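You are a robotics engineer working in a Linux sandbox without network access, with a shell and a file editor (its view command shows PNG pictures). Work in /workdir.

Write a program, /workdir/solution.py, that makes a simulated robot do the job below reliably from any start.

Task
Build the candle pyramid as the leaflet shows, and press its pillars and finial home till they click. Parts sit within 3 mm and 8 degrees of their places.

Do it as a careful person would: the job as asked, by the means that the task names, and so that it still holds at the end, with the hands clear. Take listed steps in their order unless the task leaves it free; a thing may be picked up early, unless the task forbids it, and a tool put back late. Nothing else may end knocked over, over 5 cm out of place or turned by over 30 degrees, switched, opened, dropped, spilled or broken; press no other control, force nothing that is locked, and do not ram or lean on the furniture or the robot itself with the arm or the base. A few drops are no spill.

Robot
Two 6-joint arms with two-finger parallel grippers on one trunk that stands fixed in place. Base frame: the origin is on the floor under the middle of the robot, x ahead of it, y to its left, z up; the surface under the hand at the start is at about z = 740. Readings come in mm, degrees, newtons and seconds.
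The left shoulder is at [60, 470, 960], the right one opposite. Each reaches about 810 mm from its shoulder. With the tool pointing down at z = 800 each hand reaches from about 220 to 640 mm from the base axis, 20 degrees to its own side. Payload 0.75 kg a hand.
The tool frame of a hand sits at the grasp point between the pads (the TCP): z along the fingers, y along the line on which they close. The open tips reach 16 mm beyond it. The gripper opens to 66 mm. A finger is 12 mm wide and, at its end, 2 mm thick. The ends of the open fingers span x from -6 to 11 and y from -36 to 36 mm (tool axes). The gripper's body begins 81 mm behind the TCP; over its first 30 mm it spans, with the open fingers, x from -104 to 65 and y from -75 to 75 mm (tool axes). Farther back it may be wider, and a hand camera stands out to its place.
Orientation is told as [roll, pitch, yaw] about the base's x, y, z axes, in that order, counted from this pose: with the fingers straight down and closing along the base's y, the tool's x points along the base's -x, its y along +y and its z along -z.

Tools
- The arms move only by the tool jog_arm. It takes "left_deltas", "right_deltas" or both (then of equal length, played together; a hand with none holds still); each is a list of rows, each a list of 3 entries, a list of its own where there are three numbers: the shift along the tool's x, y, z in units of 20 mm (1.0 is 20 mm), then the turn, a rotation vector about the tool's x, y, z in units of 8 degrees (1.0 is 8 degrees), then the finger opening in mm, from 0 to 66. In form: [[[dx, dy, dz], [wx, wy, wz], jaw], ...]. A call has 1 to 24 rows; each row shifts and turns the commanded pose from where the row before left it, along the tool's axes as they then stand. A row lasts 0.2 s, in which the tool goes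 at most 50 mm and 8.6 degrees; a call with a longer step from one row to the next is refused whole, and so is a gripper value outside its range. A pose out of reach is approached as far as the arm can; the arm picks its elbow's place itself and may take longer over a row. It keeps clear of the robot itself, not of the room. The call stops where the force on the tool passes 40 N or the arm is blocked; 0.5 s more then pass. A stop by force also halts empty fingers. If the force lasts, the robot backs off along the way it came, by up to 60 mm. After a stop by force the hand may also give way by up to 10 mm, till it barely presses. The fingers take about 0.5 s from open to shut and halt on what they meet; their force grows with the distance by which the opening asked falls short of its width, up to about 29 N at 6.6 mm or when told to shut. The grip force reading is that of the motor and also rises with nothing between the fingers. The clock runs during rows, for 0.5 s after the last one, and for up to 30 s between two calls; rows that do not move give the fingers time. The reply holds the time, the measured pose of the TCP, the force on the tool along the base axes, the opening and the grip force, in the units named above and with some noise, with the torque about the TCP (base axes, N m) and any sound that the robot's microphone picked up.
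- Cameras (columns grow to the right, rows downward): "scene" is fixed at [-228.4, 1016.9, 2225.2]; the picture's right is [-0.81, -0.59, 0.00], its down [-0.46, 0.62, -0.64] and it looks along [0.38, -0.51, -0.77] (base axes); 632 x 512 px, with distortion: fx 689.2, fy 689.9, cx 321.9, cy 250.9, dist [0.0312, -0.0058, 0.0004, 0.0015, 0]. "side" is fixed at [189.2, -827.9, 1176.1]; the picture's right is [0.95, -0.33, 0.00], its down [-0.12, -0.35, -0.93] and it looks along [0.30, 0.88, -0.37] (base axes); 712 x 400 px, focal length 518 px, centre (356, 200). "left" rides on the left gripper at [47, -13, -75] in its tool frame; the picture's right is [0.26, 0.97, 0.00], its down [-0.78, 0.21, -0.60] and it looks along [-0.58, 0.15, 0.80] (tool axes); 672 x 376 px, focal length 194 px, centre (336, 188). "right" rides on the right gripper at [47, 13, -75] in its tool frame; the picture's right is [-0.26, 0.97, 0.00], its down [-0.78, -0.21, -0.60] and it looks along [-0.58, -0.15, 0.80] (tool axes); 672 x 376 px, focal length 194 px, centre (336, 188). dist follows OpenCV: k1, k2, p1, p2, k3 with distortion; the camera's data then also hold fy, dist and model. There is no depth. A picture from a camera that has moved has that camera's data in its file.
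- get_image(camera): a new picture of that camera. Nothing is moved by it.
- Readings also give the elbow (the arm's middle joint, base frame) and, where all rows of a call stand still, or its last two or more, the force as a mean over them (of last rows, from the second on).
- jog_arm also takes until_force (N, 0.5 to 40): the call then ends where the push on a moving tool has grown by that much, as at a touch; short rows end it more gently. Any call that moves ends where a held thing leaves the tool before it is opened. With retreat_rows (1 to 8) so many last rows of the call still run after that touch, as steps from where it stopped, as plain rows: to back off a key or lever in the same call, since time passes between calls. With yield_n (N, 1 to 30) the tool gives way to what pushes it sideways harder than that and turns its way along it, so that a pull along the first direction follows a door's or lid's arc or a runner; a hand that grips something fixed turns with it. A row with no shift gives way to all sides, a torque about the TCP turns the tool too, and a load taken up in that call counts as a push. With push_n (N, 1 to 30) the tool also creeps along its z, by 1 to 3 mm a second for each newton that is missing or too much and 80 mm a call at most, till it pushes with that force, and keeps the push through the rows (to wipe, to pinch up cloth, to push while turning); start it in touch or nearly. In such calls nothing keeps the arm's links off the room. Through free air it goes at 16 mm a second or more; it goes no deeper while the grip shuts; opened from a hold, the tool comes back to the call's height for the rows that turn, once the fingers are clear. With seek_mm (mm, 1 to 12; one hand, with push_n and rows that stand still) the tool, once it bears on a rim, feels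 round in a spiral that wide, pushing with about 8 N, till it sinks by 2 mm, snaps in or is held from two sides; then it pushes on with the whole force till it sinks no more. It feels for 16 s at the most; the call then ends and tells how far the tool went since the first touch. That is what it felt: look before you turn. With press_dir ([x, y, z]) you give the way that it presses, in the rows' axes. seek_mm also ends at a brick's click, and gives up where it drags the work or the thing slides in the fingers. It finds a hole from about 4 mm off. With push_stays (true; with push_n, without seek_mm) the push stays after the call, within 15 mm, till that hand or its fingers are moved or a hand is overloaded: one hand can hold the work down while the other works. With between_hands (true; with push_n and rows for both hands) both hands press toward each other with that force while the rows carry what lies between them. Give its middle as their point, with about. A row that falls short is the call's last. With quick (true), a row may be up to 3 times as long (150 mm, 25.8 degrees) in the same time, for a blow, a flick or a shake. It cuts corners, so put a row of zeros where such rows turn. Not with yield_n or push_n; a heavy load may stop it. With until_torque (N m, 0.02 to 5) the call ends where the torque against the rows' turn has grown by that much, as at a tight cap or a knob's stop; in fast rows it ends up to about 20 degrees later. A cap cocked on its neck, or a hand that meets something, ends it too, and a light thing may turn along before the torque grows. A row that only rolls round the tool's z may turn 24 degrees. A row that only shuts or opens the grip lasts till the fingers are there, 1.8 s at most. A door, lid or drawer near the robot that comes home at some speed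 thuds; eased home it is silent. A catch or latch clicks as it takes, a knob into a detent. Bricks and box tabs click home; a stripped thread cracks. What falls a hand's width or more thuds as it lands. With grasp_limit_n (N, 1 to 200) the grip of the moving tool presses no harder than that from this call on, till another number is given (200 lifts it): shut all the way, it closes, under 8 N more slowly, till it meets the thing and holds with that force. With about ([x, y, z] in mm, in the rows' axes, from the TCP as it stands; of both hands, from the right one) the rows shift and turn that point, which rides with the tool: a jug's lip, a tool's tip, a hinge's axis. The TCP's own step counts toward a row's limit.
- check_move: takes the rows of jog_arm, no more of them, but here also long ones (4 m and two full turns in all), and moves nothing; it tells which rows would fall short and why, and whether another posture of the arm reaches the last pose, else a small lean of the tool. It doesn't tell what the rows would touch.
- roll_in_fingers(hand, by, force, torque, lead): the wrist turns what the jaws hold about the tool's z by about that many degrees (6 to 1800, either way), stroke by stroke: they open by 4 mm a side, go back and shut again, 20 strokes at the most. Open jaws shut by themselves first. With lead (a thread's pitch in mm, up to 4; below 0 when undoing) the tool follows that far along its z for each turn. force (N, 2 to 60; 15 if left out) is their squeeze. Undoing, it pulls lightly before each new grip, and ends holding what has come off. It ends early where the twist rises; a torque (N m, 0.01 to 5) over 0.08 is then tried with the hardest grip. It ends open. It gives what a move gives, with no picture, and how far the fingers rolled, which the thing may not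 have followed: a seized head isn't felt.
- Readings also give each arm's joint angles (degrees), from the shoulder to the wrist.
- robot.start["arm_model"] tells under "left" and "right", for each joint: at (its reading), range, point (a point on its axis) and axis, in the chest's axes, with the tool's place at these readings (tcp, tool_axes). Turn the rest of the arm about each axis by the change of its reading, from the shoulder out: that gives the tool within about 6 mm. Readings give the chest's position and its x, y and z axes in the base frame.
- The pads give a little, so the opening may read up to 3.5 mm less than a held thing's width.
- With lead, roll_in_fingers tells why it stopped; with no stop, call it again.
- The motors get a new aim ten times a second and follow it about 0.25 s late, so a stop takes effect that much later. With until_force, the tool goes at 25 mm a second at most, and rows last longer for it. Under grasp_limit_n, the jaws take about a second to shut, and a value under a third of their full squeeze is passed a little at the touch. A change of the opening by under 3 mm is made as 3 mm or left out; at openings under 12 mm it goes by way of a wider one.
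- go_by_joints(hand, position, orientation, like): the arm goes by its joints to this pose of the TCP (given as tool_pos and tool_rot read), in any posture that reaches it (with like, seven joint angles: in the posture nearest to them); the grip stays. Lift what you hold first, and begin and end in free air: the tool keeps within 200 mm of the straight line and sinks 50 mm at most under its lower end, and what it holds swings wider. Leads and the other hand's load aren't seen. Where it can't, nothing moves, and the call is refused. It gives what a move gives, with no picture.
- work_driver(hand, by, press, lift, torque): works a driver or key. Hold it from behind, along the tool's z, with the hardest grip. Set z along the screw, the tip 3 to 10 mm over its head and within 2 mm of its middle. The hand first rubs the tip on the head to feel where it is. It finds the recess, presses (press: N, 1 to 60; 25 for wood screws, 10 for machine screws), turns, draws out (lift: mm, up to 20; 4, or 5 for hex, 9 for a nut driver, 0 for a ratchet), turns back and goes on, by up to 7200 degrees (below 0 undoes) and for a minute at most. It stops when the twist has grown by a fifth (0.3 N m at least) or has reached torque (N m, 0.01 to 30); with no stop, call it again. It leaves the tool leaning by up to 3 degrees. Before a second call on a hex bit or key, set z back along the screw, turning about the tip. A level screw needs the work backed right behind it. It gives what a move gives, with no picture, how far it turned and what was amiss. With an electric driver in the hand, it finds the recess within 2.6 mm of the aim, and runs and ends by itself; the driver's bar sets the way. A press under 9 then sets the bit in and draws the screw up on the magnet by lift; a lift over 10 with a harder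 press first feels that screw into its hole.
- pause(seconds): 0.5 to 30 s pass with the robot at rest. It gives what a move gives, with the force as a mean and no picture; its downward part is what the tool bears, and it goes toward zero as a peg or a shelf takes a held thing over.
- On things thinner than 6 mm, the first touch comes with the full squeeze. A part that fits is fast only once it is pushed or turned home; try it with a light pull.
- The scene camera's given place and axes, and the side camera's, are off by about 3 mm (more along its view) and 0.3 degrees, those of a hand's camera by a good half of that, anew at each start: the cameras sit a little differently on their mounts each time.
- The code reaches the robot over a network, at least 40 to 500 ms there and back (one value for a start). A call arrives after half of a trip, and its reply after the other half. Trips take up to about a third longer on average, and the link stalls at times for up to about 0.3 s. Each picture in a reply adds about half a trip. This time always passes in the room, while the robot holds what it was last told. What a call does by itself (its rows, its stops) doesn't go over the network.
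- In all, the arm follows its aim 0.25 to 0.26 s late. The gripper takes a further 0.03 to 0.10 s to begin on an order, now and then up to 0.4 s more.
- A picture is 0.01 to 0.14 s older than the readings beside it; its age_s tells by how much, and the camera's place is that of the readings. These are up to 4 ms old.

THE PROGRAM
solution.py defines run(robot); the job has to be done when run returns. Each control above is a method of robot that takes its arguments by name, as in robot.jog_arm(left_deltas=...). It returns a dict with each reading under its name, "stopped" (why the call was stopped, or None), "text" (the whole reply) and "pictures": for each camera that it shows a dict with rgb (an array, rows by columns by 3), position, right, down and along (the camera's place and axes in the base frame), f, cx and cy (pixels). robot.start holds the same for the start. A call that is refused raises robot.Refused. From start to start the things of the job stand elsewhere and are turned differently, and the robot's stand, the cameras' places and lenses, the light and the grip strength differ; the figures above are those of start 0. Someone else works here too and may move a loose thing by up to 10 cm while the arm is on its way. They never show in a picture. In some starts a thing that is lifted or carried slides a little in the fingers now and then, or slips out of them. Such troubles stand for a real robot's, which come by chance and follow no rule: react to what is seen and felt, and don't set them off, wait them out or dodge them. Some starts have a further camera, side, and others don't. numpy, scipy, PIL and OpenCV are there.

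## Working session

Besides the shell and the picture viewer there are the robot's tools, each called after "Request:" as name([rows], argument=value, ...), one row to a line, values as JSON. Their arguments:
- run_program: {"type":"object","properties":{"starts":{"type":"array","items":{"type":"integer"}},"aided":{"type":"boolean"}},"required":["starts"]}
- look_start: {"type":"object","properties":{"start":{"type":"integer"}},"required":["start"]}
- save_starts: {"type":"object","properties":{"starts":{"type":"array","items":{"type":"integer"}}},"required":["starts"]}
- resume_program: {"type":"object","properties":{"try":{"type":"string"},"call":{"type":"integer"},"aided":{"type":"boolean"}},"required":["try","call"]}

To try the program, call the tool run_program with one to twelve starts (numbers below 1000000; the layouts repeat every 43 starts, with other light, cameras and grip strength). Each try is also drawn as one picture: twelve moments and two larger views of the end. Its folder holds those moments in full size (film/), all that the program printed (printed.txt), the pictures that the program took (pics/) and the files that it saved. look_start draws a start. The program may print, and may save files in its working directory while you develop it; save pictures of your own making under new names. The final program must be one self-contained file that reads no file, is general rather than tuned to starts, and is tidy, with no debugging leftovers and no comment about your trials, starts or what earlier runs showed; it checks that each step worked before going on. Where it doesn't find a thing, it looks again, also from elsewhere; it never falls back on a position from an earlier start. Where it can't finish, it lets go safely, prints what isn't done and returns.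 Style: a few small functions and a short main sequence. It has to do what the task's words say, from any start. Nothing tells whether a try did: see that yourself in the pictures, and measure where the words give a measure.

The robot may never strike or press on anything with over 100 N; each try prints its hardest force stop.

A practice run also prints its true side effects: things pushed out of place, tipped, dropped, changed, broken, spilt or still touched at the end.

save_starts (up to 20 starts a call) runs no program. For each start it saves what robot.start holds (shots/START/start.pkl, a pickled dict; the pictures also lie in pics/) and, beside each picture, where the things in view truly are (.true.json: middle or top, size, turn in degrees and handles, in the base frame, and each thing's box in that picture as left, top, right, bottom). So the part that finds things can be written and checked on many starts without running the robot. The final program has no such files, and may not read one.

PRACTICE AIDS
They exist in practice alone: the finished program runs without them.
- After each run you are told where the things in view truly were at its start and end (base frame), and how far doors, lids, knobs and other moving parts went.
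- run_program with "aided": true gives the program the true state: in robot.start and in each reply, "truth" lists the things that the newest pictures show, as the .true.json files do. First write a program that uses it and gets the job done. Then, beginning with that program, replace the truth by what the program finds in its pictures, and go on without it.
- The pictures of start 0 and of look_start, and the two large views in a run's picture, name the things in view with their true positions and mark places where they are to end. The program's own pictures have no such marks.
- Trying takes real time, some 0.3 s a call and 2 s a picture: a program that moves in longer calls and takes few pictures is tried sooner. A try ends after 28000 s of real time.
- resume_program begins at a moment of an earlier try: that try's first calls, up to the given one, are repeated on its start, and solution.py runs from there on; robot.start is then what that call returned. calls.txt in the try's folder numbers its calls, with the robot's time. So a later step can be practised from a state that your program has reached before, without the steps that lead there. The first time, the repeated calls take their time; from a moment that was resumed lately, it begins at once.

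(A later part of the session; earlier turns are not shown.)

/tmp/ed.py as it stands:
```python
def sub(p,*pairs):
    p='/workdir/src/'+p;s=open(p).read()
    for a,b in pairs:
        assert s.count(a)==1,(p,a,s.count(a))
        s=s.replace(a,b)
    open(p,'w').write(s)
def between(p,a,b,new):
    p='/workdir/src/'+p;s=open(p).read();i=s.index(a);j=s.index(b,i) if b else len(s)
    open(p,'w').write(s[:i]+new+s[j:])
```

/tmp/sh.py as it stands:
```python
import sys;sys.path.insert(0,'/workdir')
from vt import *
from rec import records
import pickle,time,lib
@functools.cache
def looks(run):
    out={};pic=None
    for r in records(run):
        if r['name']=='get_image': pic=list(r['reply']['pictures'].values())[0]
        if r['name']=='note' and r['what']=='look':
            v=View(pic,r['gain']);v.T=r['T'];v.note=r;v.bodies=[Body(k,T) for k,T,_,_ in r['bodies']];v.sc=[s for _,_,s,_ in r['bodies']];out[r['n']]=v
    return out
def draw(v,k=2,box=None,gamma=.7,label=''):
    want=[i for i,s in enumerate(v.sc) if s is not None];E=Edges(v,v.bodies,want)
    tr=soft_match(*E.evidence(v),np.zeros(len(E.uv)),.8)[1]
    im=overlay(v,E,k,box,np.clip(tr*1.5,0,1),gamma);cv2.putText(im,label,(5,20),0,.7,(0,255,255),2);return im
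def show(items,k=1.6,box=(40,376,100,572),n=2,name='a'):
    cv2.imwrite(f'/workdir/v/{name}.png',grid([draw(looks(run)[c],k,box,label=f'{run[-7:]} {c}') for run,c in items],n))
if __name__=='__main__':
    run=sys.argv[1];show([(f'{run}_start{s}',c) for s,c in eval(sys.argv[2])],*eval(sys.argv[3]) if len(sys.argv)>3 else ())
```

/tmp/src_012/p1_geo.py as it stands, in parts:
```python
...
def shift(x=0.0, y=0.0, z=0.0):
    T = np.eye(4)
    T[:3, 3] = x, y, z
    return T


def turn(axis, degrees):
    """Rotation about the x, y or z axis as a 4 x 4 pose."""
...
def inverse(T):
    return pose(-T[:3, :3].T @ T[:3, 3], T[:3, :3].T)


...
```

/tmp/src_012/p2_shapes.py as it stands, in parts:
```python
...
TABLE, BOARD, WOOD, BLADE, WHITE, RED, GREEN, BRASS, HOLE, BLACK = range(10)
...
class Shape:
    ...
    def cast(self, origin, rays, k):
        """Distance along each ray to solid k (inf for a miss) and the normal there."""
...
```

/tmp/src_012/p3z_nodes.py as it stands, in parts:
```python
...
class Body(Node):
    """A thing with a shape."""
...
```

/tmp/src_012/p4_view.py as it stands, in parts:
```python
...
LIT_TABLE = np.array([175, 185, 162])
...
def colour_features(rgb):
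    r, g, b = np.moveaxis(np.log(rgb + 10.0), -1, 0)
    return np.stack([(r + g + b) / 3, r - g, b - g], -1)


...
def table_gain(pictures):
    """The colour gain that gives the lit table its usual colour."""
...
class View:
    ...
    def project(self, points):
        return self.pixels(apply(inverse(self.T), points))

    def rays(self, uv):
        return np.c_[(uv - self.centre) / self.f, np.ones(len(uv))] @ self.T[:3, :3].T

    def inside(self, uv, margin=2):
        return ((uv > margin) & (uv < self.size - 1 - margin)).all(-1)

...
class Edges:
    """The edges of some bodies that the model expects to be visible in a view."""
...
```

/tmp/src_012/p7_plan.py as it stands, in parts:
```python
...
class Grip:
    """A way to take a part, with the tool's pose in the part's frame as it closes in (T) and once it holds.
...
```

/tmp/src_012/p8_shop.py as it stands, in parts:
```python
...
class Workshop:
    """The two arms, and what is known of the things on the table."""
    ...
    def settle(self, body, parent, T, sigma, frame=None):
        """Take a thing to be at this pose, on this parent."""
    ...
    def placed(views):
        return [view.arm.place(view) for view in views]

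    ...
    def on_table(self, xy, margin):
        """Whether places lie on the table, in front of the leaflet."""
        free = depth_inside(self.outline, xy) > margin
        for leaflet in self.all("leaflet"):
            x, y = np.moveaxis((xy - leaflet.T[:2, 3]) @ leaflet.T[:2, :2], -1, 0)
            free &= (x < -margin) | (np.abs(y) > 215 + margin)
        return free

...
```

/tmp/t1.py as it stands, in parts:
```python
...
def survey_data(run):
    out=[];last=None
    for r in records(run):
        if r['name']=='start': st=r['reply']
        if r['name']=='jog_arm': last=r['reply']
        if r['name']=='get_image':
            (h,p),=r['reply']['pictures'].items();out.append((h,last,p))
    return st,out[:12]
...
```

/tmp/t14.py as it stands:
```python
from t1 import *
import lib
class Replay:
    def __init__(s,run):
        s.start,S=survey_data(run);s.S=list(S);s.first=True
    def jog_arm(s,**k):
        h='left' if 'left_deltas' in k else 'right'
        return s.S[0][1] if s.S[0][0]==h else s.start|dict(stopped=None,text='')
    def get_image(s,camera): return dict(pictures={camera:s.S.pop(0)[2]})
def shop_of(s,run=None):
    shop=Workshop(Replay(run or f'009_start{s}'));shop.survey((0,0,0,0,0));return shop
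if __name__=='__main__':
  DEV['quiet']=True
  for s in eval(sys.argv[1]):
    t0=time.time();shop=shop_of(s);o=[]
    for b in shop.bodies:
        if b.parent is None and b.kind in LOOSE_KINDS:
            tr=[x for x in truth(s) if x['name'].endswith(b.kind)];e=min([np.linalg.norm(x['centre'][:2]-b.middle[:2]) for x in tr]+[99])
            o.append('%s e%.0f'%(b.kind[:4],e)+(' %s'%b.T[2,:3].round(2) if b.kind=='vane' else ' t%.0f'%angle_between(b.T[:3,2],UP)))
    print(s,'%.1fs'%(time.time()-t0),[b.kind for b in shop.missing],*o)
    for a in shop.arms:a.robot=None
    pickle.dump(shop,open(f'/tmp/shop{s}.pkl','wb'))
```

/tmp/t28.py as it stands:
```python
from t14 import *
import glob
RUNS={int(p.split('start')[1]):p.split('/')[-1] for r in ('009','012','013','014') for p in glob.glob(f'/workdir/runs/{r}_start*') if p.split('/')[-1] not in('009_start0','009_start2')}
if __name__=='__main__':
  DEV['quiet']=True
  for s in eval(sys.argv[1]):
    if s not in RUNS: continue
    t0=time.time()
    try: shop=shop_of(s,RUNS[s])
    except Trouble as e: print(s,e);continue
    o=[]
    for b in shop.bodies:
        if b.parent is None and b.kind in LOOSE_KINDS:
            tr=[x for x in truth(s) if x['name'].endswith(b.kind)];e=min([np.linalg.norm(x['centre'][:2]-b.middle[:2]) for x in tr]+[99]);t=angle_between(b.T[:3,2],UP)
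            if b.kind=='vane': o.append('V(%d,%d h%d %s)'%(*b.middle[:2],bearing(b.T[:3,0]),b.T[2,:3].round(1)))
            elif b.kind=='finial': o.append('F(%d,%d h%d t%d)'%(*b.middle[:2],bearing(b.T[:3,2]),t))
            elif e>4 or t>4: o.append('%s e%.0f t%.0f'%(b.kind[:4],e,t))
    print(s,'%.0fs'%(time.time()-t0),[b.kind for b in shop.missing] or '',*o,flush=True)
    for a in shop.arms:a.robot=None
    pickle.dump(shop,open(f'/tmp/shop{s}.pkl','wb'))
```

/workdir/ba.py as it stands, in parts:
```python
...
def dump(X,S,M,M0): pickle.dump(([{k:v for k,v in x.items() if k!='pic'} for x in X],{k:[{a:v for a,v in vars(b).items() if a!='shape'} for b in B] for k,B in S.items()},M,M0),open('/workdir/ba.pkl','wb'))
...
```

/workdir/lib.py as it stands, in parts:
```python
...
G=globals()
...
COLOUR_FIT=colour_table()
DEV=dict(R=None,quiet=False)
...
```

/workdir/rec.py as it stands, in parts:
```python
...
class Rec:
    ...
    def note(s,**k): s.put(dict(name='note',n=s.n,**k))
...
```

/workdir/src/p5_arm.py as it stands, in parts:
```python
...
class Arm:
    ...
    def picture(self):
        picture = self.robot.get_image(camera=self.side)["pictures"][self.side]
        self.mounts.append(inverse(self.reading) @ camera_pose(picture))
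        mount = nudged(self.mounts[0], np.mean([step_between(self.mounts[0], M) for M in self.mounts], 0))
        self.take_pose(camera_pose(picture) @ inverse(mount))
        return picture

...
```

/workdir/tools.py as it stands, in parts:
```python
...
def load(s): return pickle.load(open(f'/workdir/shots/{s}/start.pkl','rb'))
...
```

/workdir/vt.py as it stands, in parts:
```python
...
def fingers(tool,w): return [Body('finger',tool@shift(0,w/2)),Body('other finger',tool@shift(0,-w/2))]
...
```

View /workdir/v/a.png

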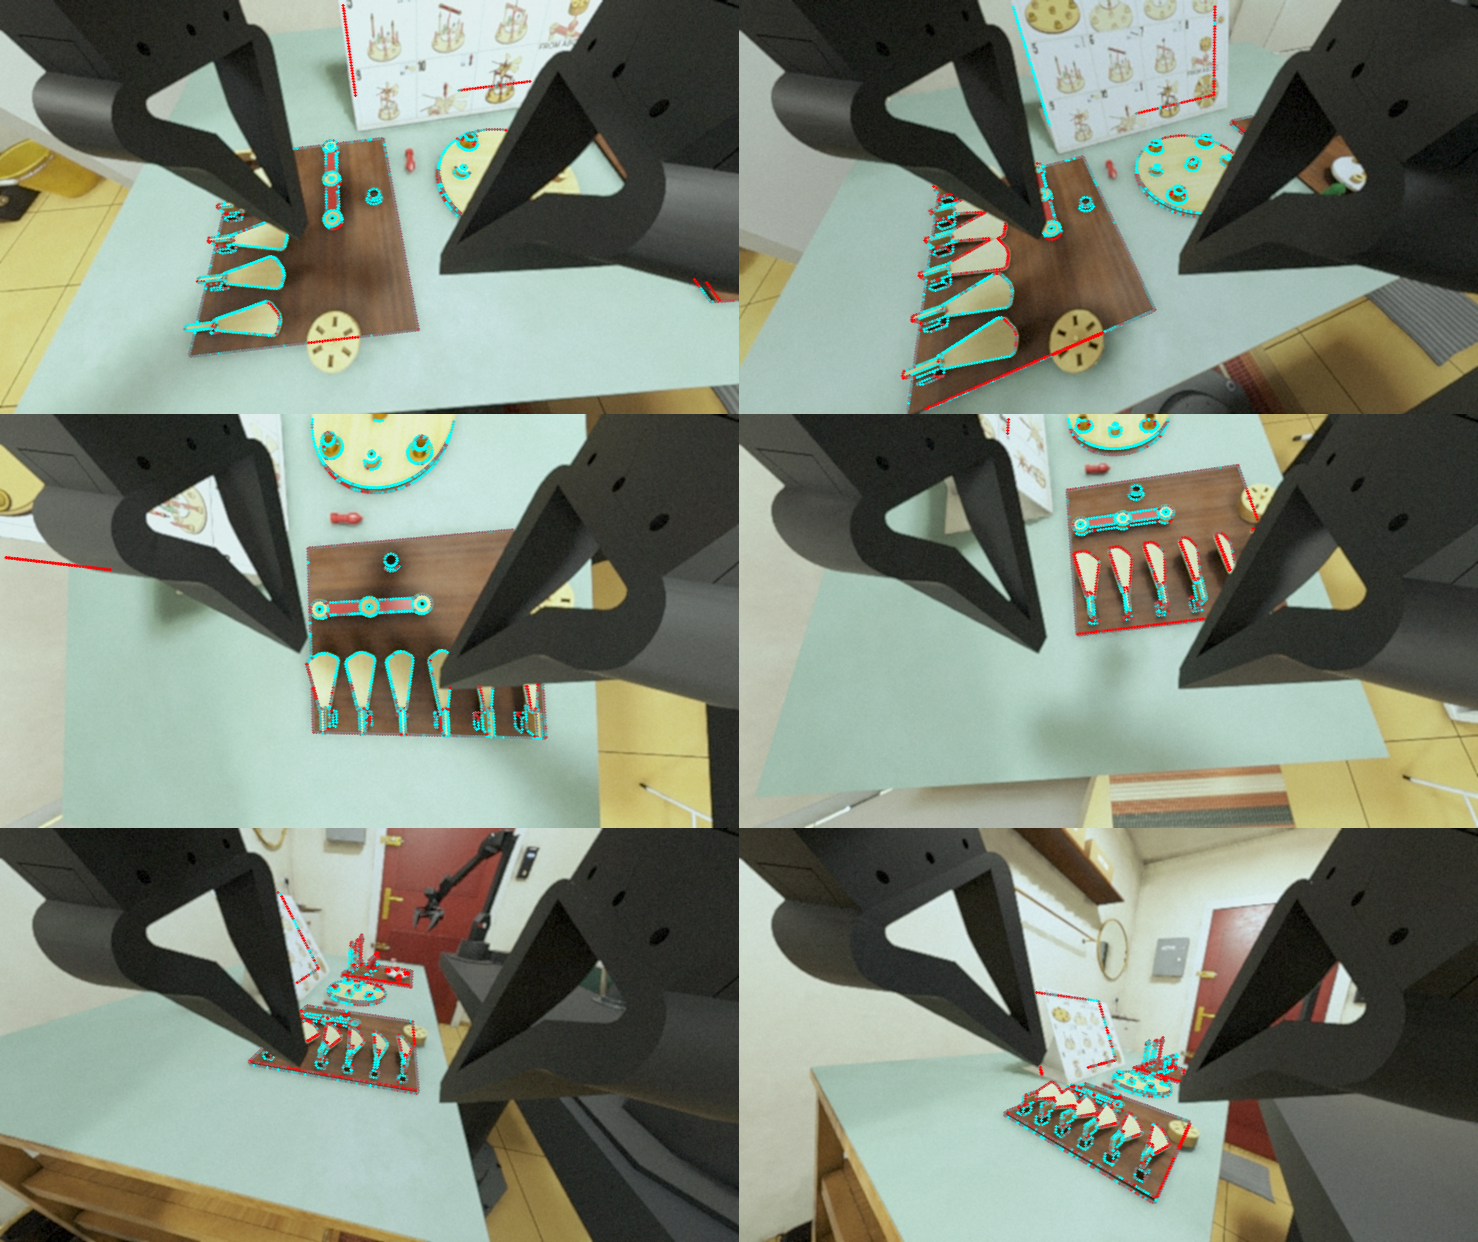

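```bash
cd /workdir && cat traincol.py vt.py | head -90; cat /tmp/t1.py | head -30; python3 -c "
import json;C=json.load(open('colours.json'));print(len(C));[print(c[0],c[1]) for c in C]"
```

```text
from vt import *
import glob
D=pickle.load(open('/workdir/coldata.pkl','rb'));gain=pickle.load(open('/workdir/gain.pkl','rb'));rng=np.random.default_rng(0)
rgb=np.concatenate([np.minimum(d[1]*gain[d[0]],255) for d in D]);c=np.concatenate([d[2] for d in D]);kind=np.full(len(c),'old','U12')
for fn in sorted(glob.glob('/workdir/coldata[2-9].pkl')):
    D=pickle.load(open(fn,'rb'));rgb=np.r_[rgb,np.minimum(np.concatenate([d[2] for d in D]),255)];c=np.r_[c,np.concatenate([d[3] for d in D])];kind=np.r_[kind,np.concatenate([d[4] for d in D])]
F=colour_features(rgb);out=[]
for k,name in enumerate('TABLE BOARD WOOD BLADE WHITE RED GREEN BRASS HOLE BLACK'.split()):
    fs=[]
    for kd in np.unique(kind[c==k]):
        f=F[(c==k)&(kind==kd)];n=int(min(6000,60*len(f)**.5))*(kd!='leaflet')+1;fs.append(f[rng.integers(len(f),size=n)])
    f=np.concatenate(fs);K={TABLE:2,BOARD:3,WOOD:3,BLADE:2,WHITE:3,RED:3}.get(k,2)
    q=np.quantile(f[:,0],np.linspace(.08,.85,K));mu=np.array([np.median(f[np.abs(f[:,0]-a)<.08],0) for a in q]);C=np.array([np.diag([.04,.005,.01])]*K);pi=np.ones(K)/K
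    for it in range(25):
        m2=np.array([np.einsum('ni,ij,nj->n',f-mu[j],np.linalg.inv(C[j]),f-mu[j]) for j in range(K)]).T
        p=pi*np.linalg.det(C)**-.5*(1+m2/6)**-4.5;r=p/(p.sum(1,keepdims=True)+.15);u=9/(6+m2);w=r*u
        mu=(w.T@f)/w.sum(0)[:,None];pi=r.sum(0)/r.sum()*.5+.5/K
        C=np.array([((f-mu[j])*w[:,j:j+1]).T@(f-mu[j])/r[:,j].sum()+np.diag([.006,.0003,.0005]) for j in range(K)])
    for j in range(K):
        g=np.exp(mu[j,0]-(mu[j,1]+mu[j,2])/3);print(name,(c==k).sum(),np.round(pi[j],2),np.round(np.array([g*np.exp(mu[j,1]),g,g*np.exp(mu[j,2])])-10),np.round(np.sqrt(np.diag(C[j])),2))
        out.append((k,np.round(mu[j],2).tolist(),np.round(np.linalg.cholesky(np.linalg.inv(C[j])),1).tolist()))
json.dump(out,open('/workdir/colours.json','w'))
import lib;lib.COLOURS=out;T=colour_table();l=np.minimum(rgb,255).astype(int)//4;code=(l[:,0]*64+l[:,1])*64+l[:,2]
print(np.round([T[code[c==k]].mean(0) for k in range(10)],2))
for kd,k in (('base',WOOD),('vane',BLADE),('snowman',WHITE),('toadstool',WHITE),('toadstool',RED),('leaflet',WHITE)): print(kd,k,T[code[(c==k)&(kind==kd)]].mean(0).round(2))
from lib import *
from tools import *
import kin
def fingers(tool,w): return [Body('finger',tool@shift(0,w/2)),Body('other finger',tool@shift(0,-w/2))]
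def toolpose(r,h): return pose(*kin.pose(r,h))
def flat(x,y,z,yaw): return shift(x,y,z)@turn('z',yaw)
def truth_bodies(s):
    t=truth(s);B=[]
    get=lambda n:[x for x in t if x['name']==n]
    c=get('pyramid candle');yaw=c[0]['yaw']+90;m=np.mean([x['centre'] for x in c],0)
    R=flat(m[0],m[1],748,yaw);B.append(Body('right board',R))
    for a in CANDLE_STANDS:B.append(Body('candle',R@shift(*a)))
    for a in PILLAR_STANDS:B.append(Body('pillar',R@shift(*a)))
    B.append(Body('spindle',R@shift(*SPINDLE_STAND)))
    y=get('yoke')[0];Lb=flat(*y['centre'][:2],748,y['yaw']);B.append(Body('left board',Lb));B.append(Body('yoke',Lb@shift(0,0,8)))
    for n,k in (('pyramid base','base'),('turntable','turntable'),('wooden fir','fir'),('toadstool','toadstool'),('snowman','snowman'),('rotor hub','hub')):
        for x in get(n):
            if x['tilt']<3:B.append(Body(k,flat(*x['centre'][:2],x['foot_top_z'][0],x['yaw'])))
    for k,x in enumerate(get('vane')):
        if x['tilt']<4 and abs(x['centre'][2]-766)<2:B.append(Body('vane',Lb@VANE_STANDS[k]))
    return B
def overlay(view,E,k=3,box=None,col=None,gamma=.7):
    im=(255*(np.clip(view.rgb[...,::-1],0,255)/255)**gamma).astype('u1');im=up(im,k)
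    for i,(u,v) in enumerate(E.uv):
        c=(255,255,0) if col is None else (255*float(col[i]),255*float(col[i]),255*float(1-col[i]))
        cv2.circle(im,(int(((u+.5)*k-.5)*8),int(((v+.5)*k-.5)*8)),7,c,-1,cv2.LINE_AA,3)
    im=im[::-1,::-1]
    if box is not None: im=im[int(box[0]*k):int(box[1]*k),int(box[2]*k):int(box[3]*k)]
    return np.ascontiguousarray(im)
def coarse(view,B,want,rng=22):
    E=Edges(view,B,want);m=E.colour[:,0]!=E.colour[:,1];E.keep(m&(E.colour!=BLACK).all(1))
    if len(E.uv)<30: return 0
    E.keep(np.arange(len(E.uv))%max(1,len(E.uv)//350)==0)
    P=np.concatenate([E.uv-2*E.across,E.uv+2*E.across]);C=np.r_[E.colour[:,0],E.colour[:,1]]
    d=np.c_[(P-view.centre)/view.f,np.ones(len(P))];n=len(E.uv)
    c=np.zeros(3)
    for st,r in ((.8,(7,7,3)),(.3,(3,3,4))):
        g=np.mgrid[-r[0]:r[0]+1,-r[1]:r[1]+1,-r[2]:r[2]+1].reshape(3,-1).T*[st,st,st*1.6]+c
        Rm=Rotation.from_rotvec(g,degrees=True).as_matrix()
        uv=view.pixels(np.einsum('ni,kij->knj',d,Rm)*100);a=view.agreement(uv,C)
        sc=(a[:,:n]*a[:,n:]).mean(1)-0.0005*(g**2).sum(1);c=g[sc.argmax()]
    view.T=view.T@pose(np.zeros(3),Rotation.from_rotvec(c,degrees=True).as_matrix())
    return sc.max()
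def fitcam(view,B,want,prior=(8,8,8,3,3,3),passes=(3,1.5,.8)):
    T0=view.T.copy();W=np.diag(1/np.array(prior,float)**2)
    for s0 in passes:
        E=Edges(view,B,want);E.keep((E.colour!=BLACK).all(1))
        if len(E.uv)<10: return None
        off,st=E.evidence(view);J=-E.jacobian(view,view.T[:3,3]);d=np.zeros(6);d0=step_between(T0,view.T)
        for sg in np.geomspace(s0,max(s0/2.5,.6),6):
            miss,w=soft_match(off,st,J@d,sg);H=(J*w[:,None]).T@J
            d+=np.linalg.solve(H+W,(J*w[:,None]).T@miss-W@(d+d0))
        view.T=nudged(view.T,d)
    return E,w,miss,H
def fitbody(views,occ,b,prior=(8,8,4,15,15,15),passes=(5,3,1.5,.8)):
    T0=b.T.copy();W=np.diag(5/np.array(prior,float)**2)
    for s0 in passes:
        c=apply(b.T,b.shape.middle);Es=[Edges(v,[b]+o,[0]) for v,o in zip(views,occ)]
        Z=[(*E.evidence(v),E.jacobian(v,c)) for E,v in zip(Es,views) if len(E.uv)]
        if not Z:return 0,0
        off,st,J=(np.concatenate(z) for z in zip(*Z));d=np.zeros(6)
        for sg in np.geomspace(s0,max(s0/2.5,.6),5):
            miss,w=soft_match(off,st,J@d,sg);H=(J*w[:,None]).T@J;d+=np.linalg.solve(H+W,(J*w[:,None]).T@miss-W@d)
        b.T=nudged(b.T@shift(*b.shape.middle),d)@shift(*-b.shape.middle)
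    return w.mean(),len(w)
import sys; sys.path.insert(0,'/workdir')
from vt import *
from rec import records
import time
np.set_printoptions(precision=2,suppress=True,linewidth=200)
def survey_data(run):
    out=[];last=None
    for r in records(run):
        if r['name']=='start': st=r['reply']
        if r['name']=='jog_arm': last=r['reply']
        if r['name']=='get_image':
            (h,p),=r['reply']['pictures'].items();out.append((h,last,p))
    return st,out[:12]
class Fake:
    def get_image(s,camera): return dict(pictures={camera:s.pic})
if __name__=='__main__':
  for s in (1,4,5,7,11,18,21,22,35,37):
    st,S=survey_data(f'009_start{s}');R=Fake();R.start=st;B=Belief();arms={h:Arm(R,h,B) for h in SHOULDERS};V=[];t0=time.time()
    for h in arms: arms[h].gain=table_gain([p for k,_,p in S if k==h])
    for h,r,p in S:
        a=arms[h];a.read(r);v=View(p,a.gain);v.hand=[Body(f.kind,f.T) for f in a.fingers];V.append(v)
    sw=Sweep(V,[],levels=4);t1=time.time();tb={b.kind:b for b in truth_bodies(s)};o=[]
    for k in ('right board','left board','base','leaflet'):
        g=sw.guesses(k,2);o.append('%s %.2f/%.2f %s'%(k[0],g[0][0],g[-1][0],step_between(tb[k].T if k in tb else np.eye(4),g[0][1])[[0,1,5]].round()))
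    print(s,arms['left'].gain,arms['right'].gain,*o,'%.1f %.1f'%(t1-t0,time.time()-t1))
25
0 [4.72, -0.06, -0.22]
0 [5.18, -0.05, -0.13]
1 [3.35, 0.47, -0.5]
1 [3.98, 0.45, -0.43]
1 [4.3, 0.46, -0.47]
2 [4.21, 0.39, -0.75]
2 [4.83, 0.24, -0.63]
2 [5.23, 0.09, -0.4]
3 [4.94, 0.16, -0.5]
3 [5.3, 0.06, -0.26]
3 [5.38, 0.04, -0.12]
4 [4.5, 0.18, -0.29]
4 [5.09, 0.08, -0.16]
4 [5.38, 0.02, -0.04]
5 [3.48, 0.96, -0.56]
5 [3.87, 1.44, -0.29]
5 [4.5, 1.07, -0.22]
6 [3.79, -0.41, -0.7]
6 [3.87, -0.67, -0.81]
7 [4.15, 0.41, -1.24]
7 [4.61, 0.29, -1.15]
8 [3.49, 0.56, -0.95]
8 [4.27, 0.28, -0.68]
9 [3.31, 0.11, -0.21]
9 [3.74, 0.1, -0.18]
```

```bash
cd /tmp && export OMP_NUM_THREADS=1 OPENBLAS_NUM_THREADS=1; cat > t33.py <<'E'
from t28 import *
import lib
DEV['quiet']=True
def sample(v,B,n=3):
    uv=np.mgrid[2:670:n,2:374:n].reshape(2,-1).T.astype(float)
    d,o,c,nr=v.cast(uv,B);m=(o>=0)|(d<420);uv,d,o,c,nr=uv[m],d[m],o[m],c[m],nr[m]
    ok=np.ones(len(uv),bool)
    for e in ((1.5,0),(-1.5,0),(0,1.5),(0,-1.5)):
        _,o2,c2,_=v.cast(uv+e,B);ok&=(o2==o)&(c2==c)
    ok&=(d<450)
    kind=np.array([b.kind for b in B]+['table'])[o]
    return v.rgb[uv[ok,1].astype(int),uv[ok,0].astype(int)],c[ok],kind[ok],o[ok],v.T[:3,3]+v.rays(uv[ok])*d[ok,None]
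if __name__=='__main__':
  _s=Workshop.search
  def s_(shop,views,*a):
    shop.views=views;_s(shop,views,*a)
  Workshop.search=s_;lib.G['GOOD_FIT']=.45
  out=[]
  for s in eval(sys.argv[1]):
    shop=shop_of(s,RUNS[s]);board=shop.one('left board')
    if s==41:
        for v,st in zip(shop.all('vane'),VANE_STANDS): shop.settle(v,board,board.T@st,(1,)*6)
    for v in shop.placed(shop.views):
        rgb,c,kind,o,P=sample(v,shop.bodies+v.hand,2)
        keep=((o>=0)|shop.on_table(P[:,:2],20))&((~np.isin(kind,['table','finger','other finger','leaflet','left board','right board','base']))|(np.random.rand(len(c))<.03+.15*(kind=='base')))
        out.append((s,rgb[keep].astype('f2'),c[keep].astype('u1'),kind[keep]))
  pickle.dump(out,open(f'/tmp/col_{sys.argv[2]}.pkl','wb'))
E
(timeout 570 python3 t33.py "range(1,22)" a & timeout 570 python3 t33.py "range(22,43)" b; wait); ls -la col_*
```

```text
-rw-r--r-- 1 agent agent 30912527 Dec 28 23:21 col_a.pkl
-rw-r--r-- 1 agent agent 30939274 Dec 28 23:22 col_b.pkl
```

```bash
cd /tmp && export OMP_NUM_THREADS=1 OPENBLAS_NUM_THREADS=1; cat > t34.py <<'E'
from t33 import *
from sh import looks
out=[]
for s in (3,12,15,19,26,29):
    L=looks(f'012_start{s}')
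    for c,v in list(L.items())[::2]:
        if s==29 and c>290: break
        rgb,col,kind,o,P=sample(v,v.bodies,4)
        good=np.array([bool(x and x[0]>30 and x[1]>.4) for x in v.sc]+[False])[o]
        good&=(~np.isin(kind,['finger','other finger','left board','right board','base']))|(np.random.rand(len(col))<.1)
        out.append((100+s,rgb[good].astype('f2'),col[good].astype('u1'),kind[good]))
    looks.cache_clear()
pickle.dump(out,open('/tmp/col_c.pkl','wb'))
E
python3 t34.py; cat > t35.py <<'E'
from t1 import *
import lib
NAMES='TABLE BOARD WOOD BLADE WHITE RED GREEN BRASS HOLE BLACK'.split()
def data():
    D=sum((pickle.load(open(f'/tmp/col_{x}.pkl','rb')) for x in 'abc'),[]);K=sorted(set(k for d in D for k in set(d[3])))
    return np.concatenate([np.full(len(d[2]),d[0]) for d in D]),np.minimum(np.concatenate([d[1] for d in D]).astype('f4'),255).clip(0),np.concatenate([d[2] for d in D]),np.concatenate([np.searchsorted(K,d[3]) for d in D]),K
def report(T,S,rgb,c,kind,K):
    l=rgb.astype(int)//4;code=(l[:,0]*64+l[:,1])*64+l[:,2];a=T[code,c]
    for k in range(10):
        for j in np.unique(kind[c==k]):
            m=(c==k)&(kind==j)
            if m.sum()<300: continue
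            per=np.array([a[m&(S==s)].mean() for s in np.unique(S[m]) if (m&(S==s)).sum()>20]);o=T[code[m]].mean(0);o[k]=0
            if len(per): print('%-6s %-12s n%6d  med %.2f p10 %.2f min %.2f | %s %.2f'%(NAMES[k],K[j],m.sum(),np.median(per),np.percentile(per,10),per.min(),NAMES[o.argmax()],o.max()),np.percentile(rgb[m],50,0).round())
if __name__=='__main__':
    d=data();report(COLOUR_FIT,*d)
    S,rgb,c,kind,K=d;m=(S==41)&(c==BLADE);print(np.percentile(rgb[m],(10,30,50,70,90),0),np.percentile(rgb[(S==41)&(c==TABLE)],(10,50,90),0))
E
python3 t35.py
```

```text
TABLE  table        n159302  med 1.00 p10 0.99 min 0.95 | WHITE 0.06 [171. 181. 158.]
BOARD  left board   n 43897  med 0.97 p10 0.96 min 0.73 | HOLE 0.09 [97. 56. 30.]
BOARD  right board  n 38778  med 0.98 p10 0.98 min 0.96 | HOLE 0.07 [109.  63.  34.]
WOOD   base         n 78477  med 0.88 p10 0.65 min 0.52 | BLADE 0.56 [215. 197. 132.]
WOOD   hub          n 63498  med 0.90 p10 0.81 min 0.74 | BLADE 0.31 [181. 139.  66.]
WOOD   pillar       n 42067  med 0.95 p10 0.91 min 0.85 | BRASS 0.20 [129.  82.  31.]
WOOD   turntable    n 18753  med 0.86 p10 0.76 min 0.47 | BLADE 0.30 [147. 106.  49.]
WOOD   vane         n 43055  med 0.86 p10 0.77 min 0.70 | BLADE 0.36 [171. 135.  68.]
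WOOD   yoke         n 19921  med 0.90 p10 0.69 min 0.56 | BLADE 0.37 [188. 149.  76.]
BLADE  vane         n187953  med 0.97 p10 0.92 min 0.40 | WOOD 0.33 [214. 202. 156.]
WHITE  leaflet      n 26197  med 0.83 p10 0.79 min 0.75 | BLADE 0.41 [210. 203. 193.]
WHITE  snowman      n  7178  med 0.97 p10 0.95 min 0.89 | BLADE 0.27 [175. 161. 138.]
WHITE  toadstool    n  2629  med 0.95 p10 0.83 min 0.67 | HOLE 0.14 [114.  97.  71.]
WHITE  turntable    n141649  med 0.99 p10 0.96 min 0.84 | BLADE 0.26 [205. 200. 189.]
RED    candle       n 29176  med 1.00 p10 1.00 min 0.99 | BOARD 0.00 [140.  16.  10.]
RED    finial       n  5539  med 1.00 p10 0.99 min 0.94 | BOARD 0.00 [177.  46.  35.]
RED    pillar       n   603  med 0.89 p10 0.84 min 0.83 | HOLE 0.16 [73. 15.  6.]
RED    spindle      n  9811  med 1.00 p10 0.98 min 0.89 | BOARD 0.02 [176.  39.  28.]
RED    toadstool    n 10775  med 0.97 p10 0.94 min 0.91 | WHITE 0.05 [179.  49.  37.]
RED    yoke         n 30241  med 1.00 p10 0.99 min 0.97 | BOARD 0.01 [158.  39.  29.]
GREEN  fir          n 13543  med 1.00 p10 1.00 min 0.92 | RED 0.00 [30. 71. 26.]
BRASS  base         n  6834  med 0.93 p10 0.86 min 0.71 | HOLE 0.26 [159. 101.  14.]
BRASS  spindle      n  5273  med 0.46 p10 0.38 min 0.34 | HOLE 0.56 [97. 45.  5.]
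HOLE   base         n  2157  med 0.67 p10 0.54 min 0.36 | BRASS 0.43 [92. 56.  7.]
HOLE   hub          n  3327  med 0.77 p10 0.57 min 0.05 | BOARD 0.45 [45. 24.  2.]
HOLE   turntable    n  2147  med 0.44 p10 0.29 min 0.20 | BOARD 0.34 [59. 38. 14.]
HOLE   yoke         n   831  med 0.55 p10 0.52 min 0.51 | BOARD 0.40 [53. 30.  6.]
BLACK  finger       n198550  med 0.89 p10 0.87 min 0.86 | BOARD 0.12 [24. 20. 14.]
BLACK  other finger n200507  med 0.89 p10 0.87 min 0.86 | BOARD 0.13 [24. 20. 15.]
BLACK  snowman      n  4146  med 0.93 p10 0.86 min 0.59 | HOLE 0.13 [54. 47. 39.]
[[138.75 131.25  76.  ]
 [163.88 160.38  99.56]
 [175.   183.12 134.  ]
 [196.38 205.   153.88]
 [203.88 219.62 176.5 ]] [[124.75 140.25 115.88]
 [162.88 181.88 161.12]
 [180.25 203.25 190.  ]]
```

```bash
cd /tmp && export OMP_NUM_THREADS=1 OPENBLAS_NUM_THREADS=1; cat > e2.py <<'E'
from ed import *
between('p4_view.py','def table_gain(','def camera_pose','''def table_gain(pictures):
    """The colour gain that gives the lit table, which fills most of the work area, its usual colour."""
    spots, samples = np.mgrid[280:680:6, -600:600:6, TABLE_Z:TABLE_Z + 1].reshape(3, -1).T, []
    for view in map(View, pictures):
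        uv = view.project(spots)
        u, v = uv[view.inside(uv) & (np.linalg.norm(spots - view.T[:3, 3], axis=1) < 450)].astype(int).T
        samples.append(view.rgb[v, u])
    rgb = np.vstack(samples)
    rgb = rgb[colour_features(rgb)[:, 0] > 4.5]
    chroma = colour_features(rgb)[:, 1:]
    table = rgb[np.linalg.norm(chroma - np.median(chroma, 0), axis=1) < 0.08]
    low, high = np.percentile(table.sum(1), (50, 85))
    return LIT_TABLE / np.median(table[(table.sum(1) >= low) & (table.sum(1) <= high)], 0)


''')
E
python3 e2.py; cat > t36.py <<'E'
from t28 import *
def old(pictures):
    rgb = np.vstack([picture["rgb"][::4, ::4].reshape(-1, 3) for picture in pictures]).astype(float)
    level, red, blue = colour_features(rgb).T
    table = rgb[(level > 4.3) & (np.abs(red + 0.09) < 0.07) & (np.abs(blue + 0.13) < 0.1)]
    low, high = np.percentile(table.sum(1), (50, 85))
    return LIT_TABLE / np.median(table[(table.sum(1) >= low) & (table.sum(1) <= high)], 0)
R=[]
for s in range(1,43):
    st,S=survey_data(RUNS[s])
    for h in ('right','left'):
        P=[p for k,_,p in S if k==h];a,b=old(P),table_gain(P);R.append(np.r_[b,b/a])
        if abs(b/a/(b/a).mean()-1).max()>.012 or abs((b/a).mean()-1)>.05: print(s,h,a,b)
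R=np.array(R);print(np.percentile(R,(0,10,50,90,100),0))
E
python3 t36.py
```

```text
2 right [0.98 1.01 1.05] [0.95 0.98 0.99]
12 right [0.98 1.01 1.08] [0.95 0.99 1.02]
17 right [1.11 1.13 1.18] [1.07 1.12 1.14]
18 left [1.02 1.05 1.12] [0.9  0.94 0.96]
24 left [1.   1.03 1.07] [0.94 0.97 0.98]
29 right [0.96 0.98 1.03] [0.91 0.95 0.96]
40 left [0.97 0.99 1.08] [0.91 0.95 1.  ]
41 left [0.93 0.91 0.91] [1.   0.84 0.79]
[[0.79 0.81 0.79 0.88 0.9  0.86]
 [0.9  0.9  0.88 0.96 0.97 0.95]
 [0.95 0.96 0.97 0.98 0.99 0.98]
 [1.03 1.03 1.04 1.   1.   0.99]
 [1.09 1.12 1.14 1.07 1.02 1.01]]
```

```bash
cd /tmp && export OMP_NUM_THREADS=1 OPENBLAS_NUM_THREADS=1; cat > t37.py <<'E'
from sh import *
v=looks('012_start29')[269];cam=inverse(v.note['tool'])@v.T
hub=Body('hub',shift(400,0,900));vane=Body('vane',hub.T@shift(0,0,19+14+3.5)@SLOTS[0])
for flip in (180,0):
  for x in (8,16,20):
    o=[]
    for lean in range(-24,49,12):
        g=Grip(shift(x,0,11)@turn('z',flip),lean,5,0,8);tool=vane.T@g.T;v.T=tool@cam
        B=[hub,vane]+fingers(tool,3.8);t0=time.time();E=Edges(v,B,[0,1]);dt=time.time()-t0
        o.append('%d: %d/%d/%d'%(lean,((E.body==0)&(E.colour==HOLE).any(1)).sum(),(E.body==0).sum(),(E.body==1).sum()))
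    print(flip,x,*o,'%.3f'%dt,sep='  ')
# pooled board scores just after lifts
for s in (3,12,19,26,29):
    L=looks(f'012_start{s}');prev=None
    for c,v in L.items():
        held=[x[0] for x in v.note['bodies'] if x[3]]
        if held and not prev and held[0] in('pillar','spindle','yoke','vane'):
            k='left board' if held[0] in('yoke','vane') else 'right board'
            print(s,c,held[0],[(int(x[2][0]),round(x[2][1],2)) for x in v.note['bodies'] if x[0]==k and x[2]],end=' | ')
        prev=held
E
python3 t37.py
```

```text
180  8  -24: 0/0/202  -12: 0/35/199  0: 8/71/199  12: 32/110/210  24: 51/128/217  36: 68/143/227  48: 0/4/142  0.003
180  16  -24: 0/0/192  -12: 0/0/190  0: 2/28/196  12: 3/62/197  24: 32/98/208  36: 54/112/219  48: 0/41/335  0.003
180  20  -24: 0/0/185  -12: 0/0/186  0: 1/17/191  12: 0/44/195  24: 18/77/203  36: 46/98/236  48: 6/60/286  0.003
0  8  -24: 164/275/59  -12: 195/319/58  0: 205/352/46  12: 235/449/60  24: 251/441/69  36: 269/467/70  48: 272/485/74  0.003
0  16  -24: 171/302/40  -12: 186/324/66  0: 224/381/68  12: 251/392/79  24: 258/403/90  36: 256/410/93  48: 279/457/97  0.003
0  20  -24: 175/324/45  -12: 190/333/64  0: 217/349/77  12: 243/375/88  24: 224/362/99  36: 221/369/102  48: 248/417/108  0.003
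3 73 pillar [(142, 0.66)] | 3 111 pillar [(304, 0.64)] | 3 159 yoke [(214, 0.68)] | 3 184 spindle [(234, 0.69)] | 3 193 spindle [(125, 0.68)] | 3 200 spindle [(31, 0.71)] | 3 276 spindle [(313, 0.51)] | 3 334 vane [(342, 0.42)] | 12 80 pillar [(135, 0.76)] | 12 114 pillar [(296, 0.75)] | 12 155 yoke [(228, 0.69)] | 19 77 pillar [(249, 0.72)] | 19 111 pillar [(299, 0.75)] | 19 157 yoke [(349, 0.62)] | 19 179 spindle [(91, 0.71)] | 26 69 pillar [(152, 0.69)] | 26 101 pillar [(296, 0.74)] | 26 131 yoke [(202, 0.7)] | 26 153 spindle [(141, 0.72)] | 26 187 spindle [(0, 0.0)] | 26 196 spindle [(6, 0.63)] | 26 203 spindle [(49, 0.75)] | 29 71 pillar [(218, 0.75)] | 29 116 pillar [(91, 0.79)] | 29 155 yoke [(348, 0.63)] | 29 173 yoke [(159, 0.52)] | 29 197 spindle [(244, 0.75)] | 29 206 spindle [(162, 0.68)] | 29 263 vane [(361, 0.22)] | 29 293 vane [(309, 0.04)] | 
```

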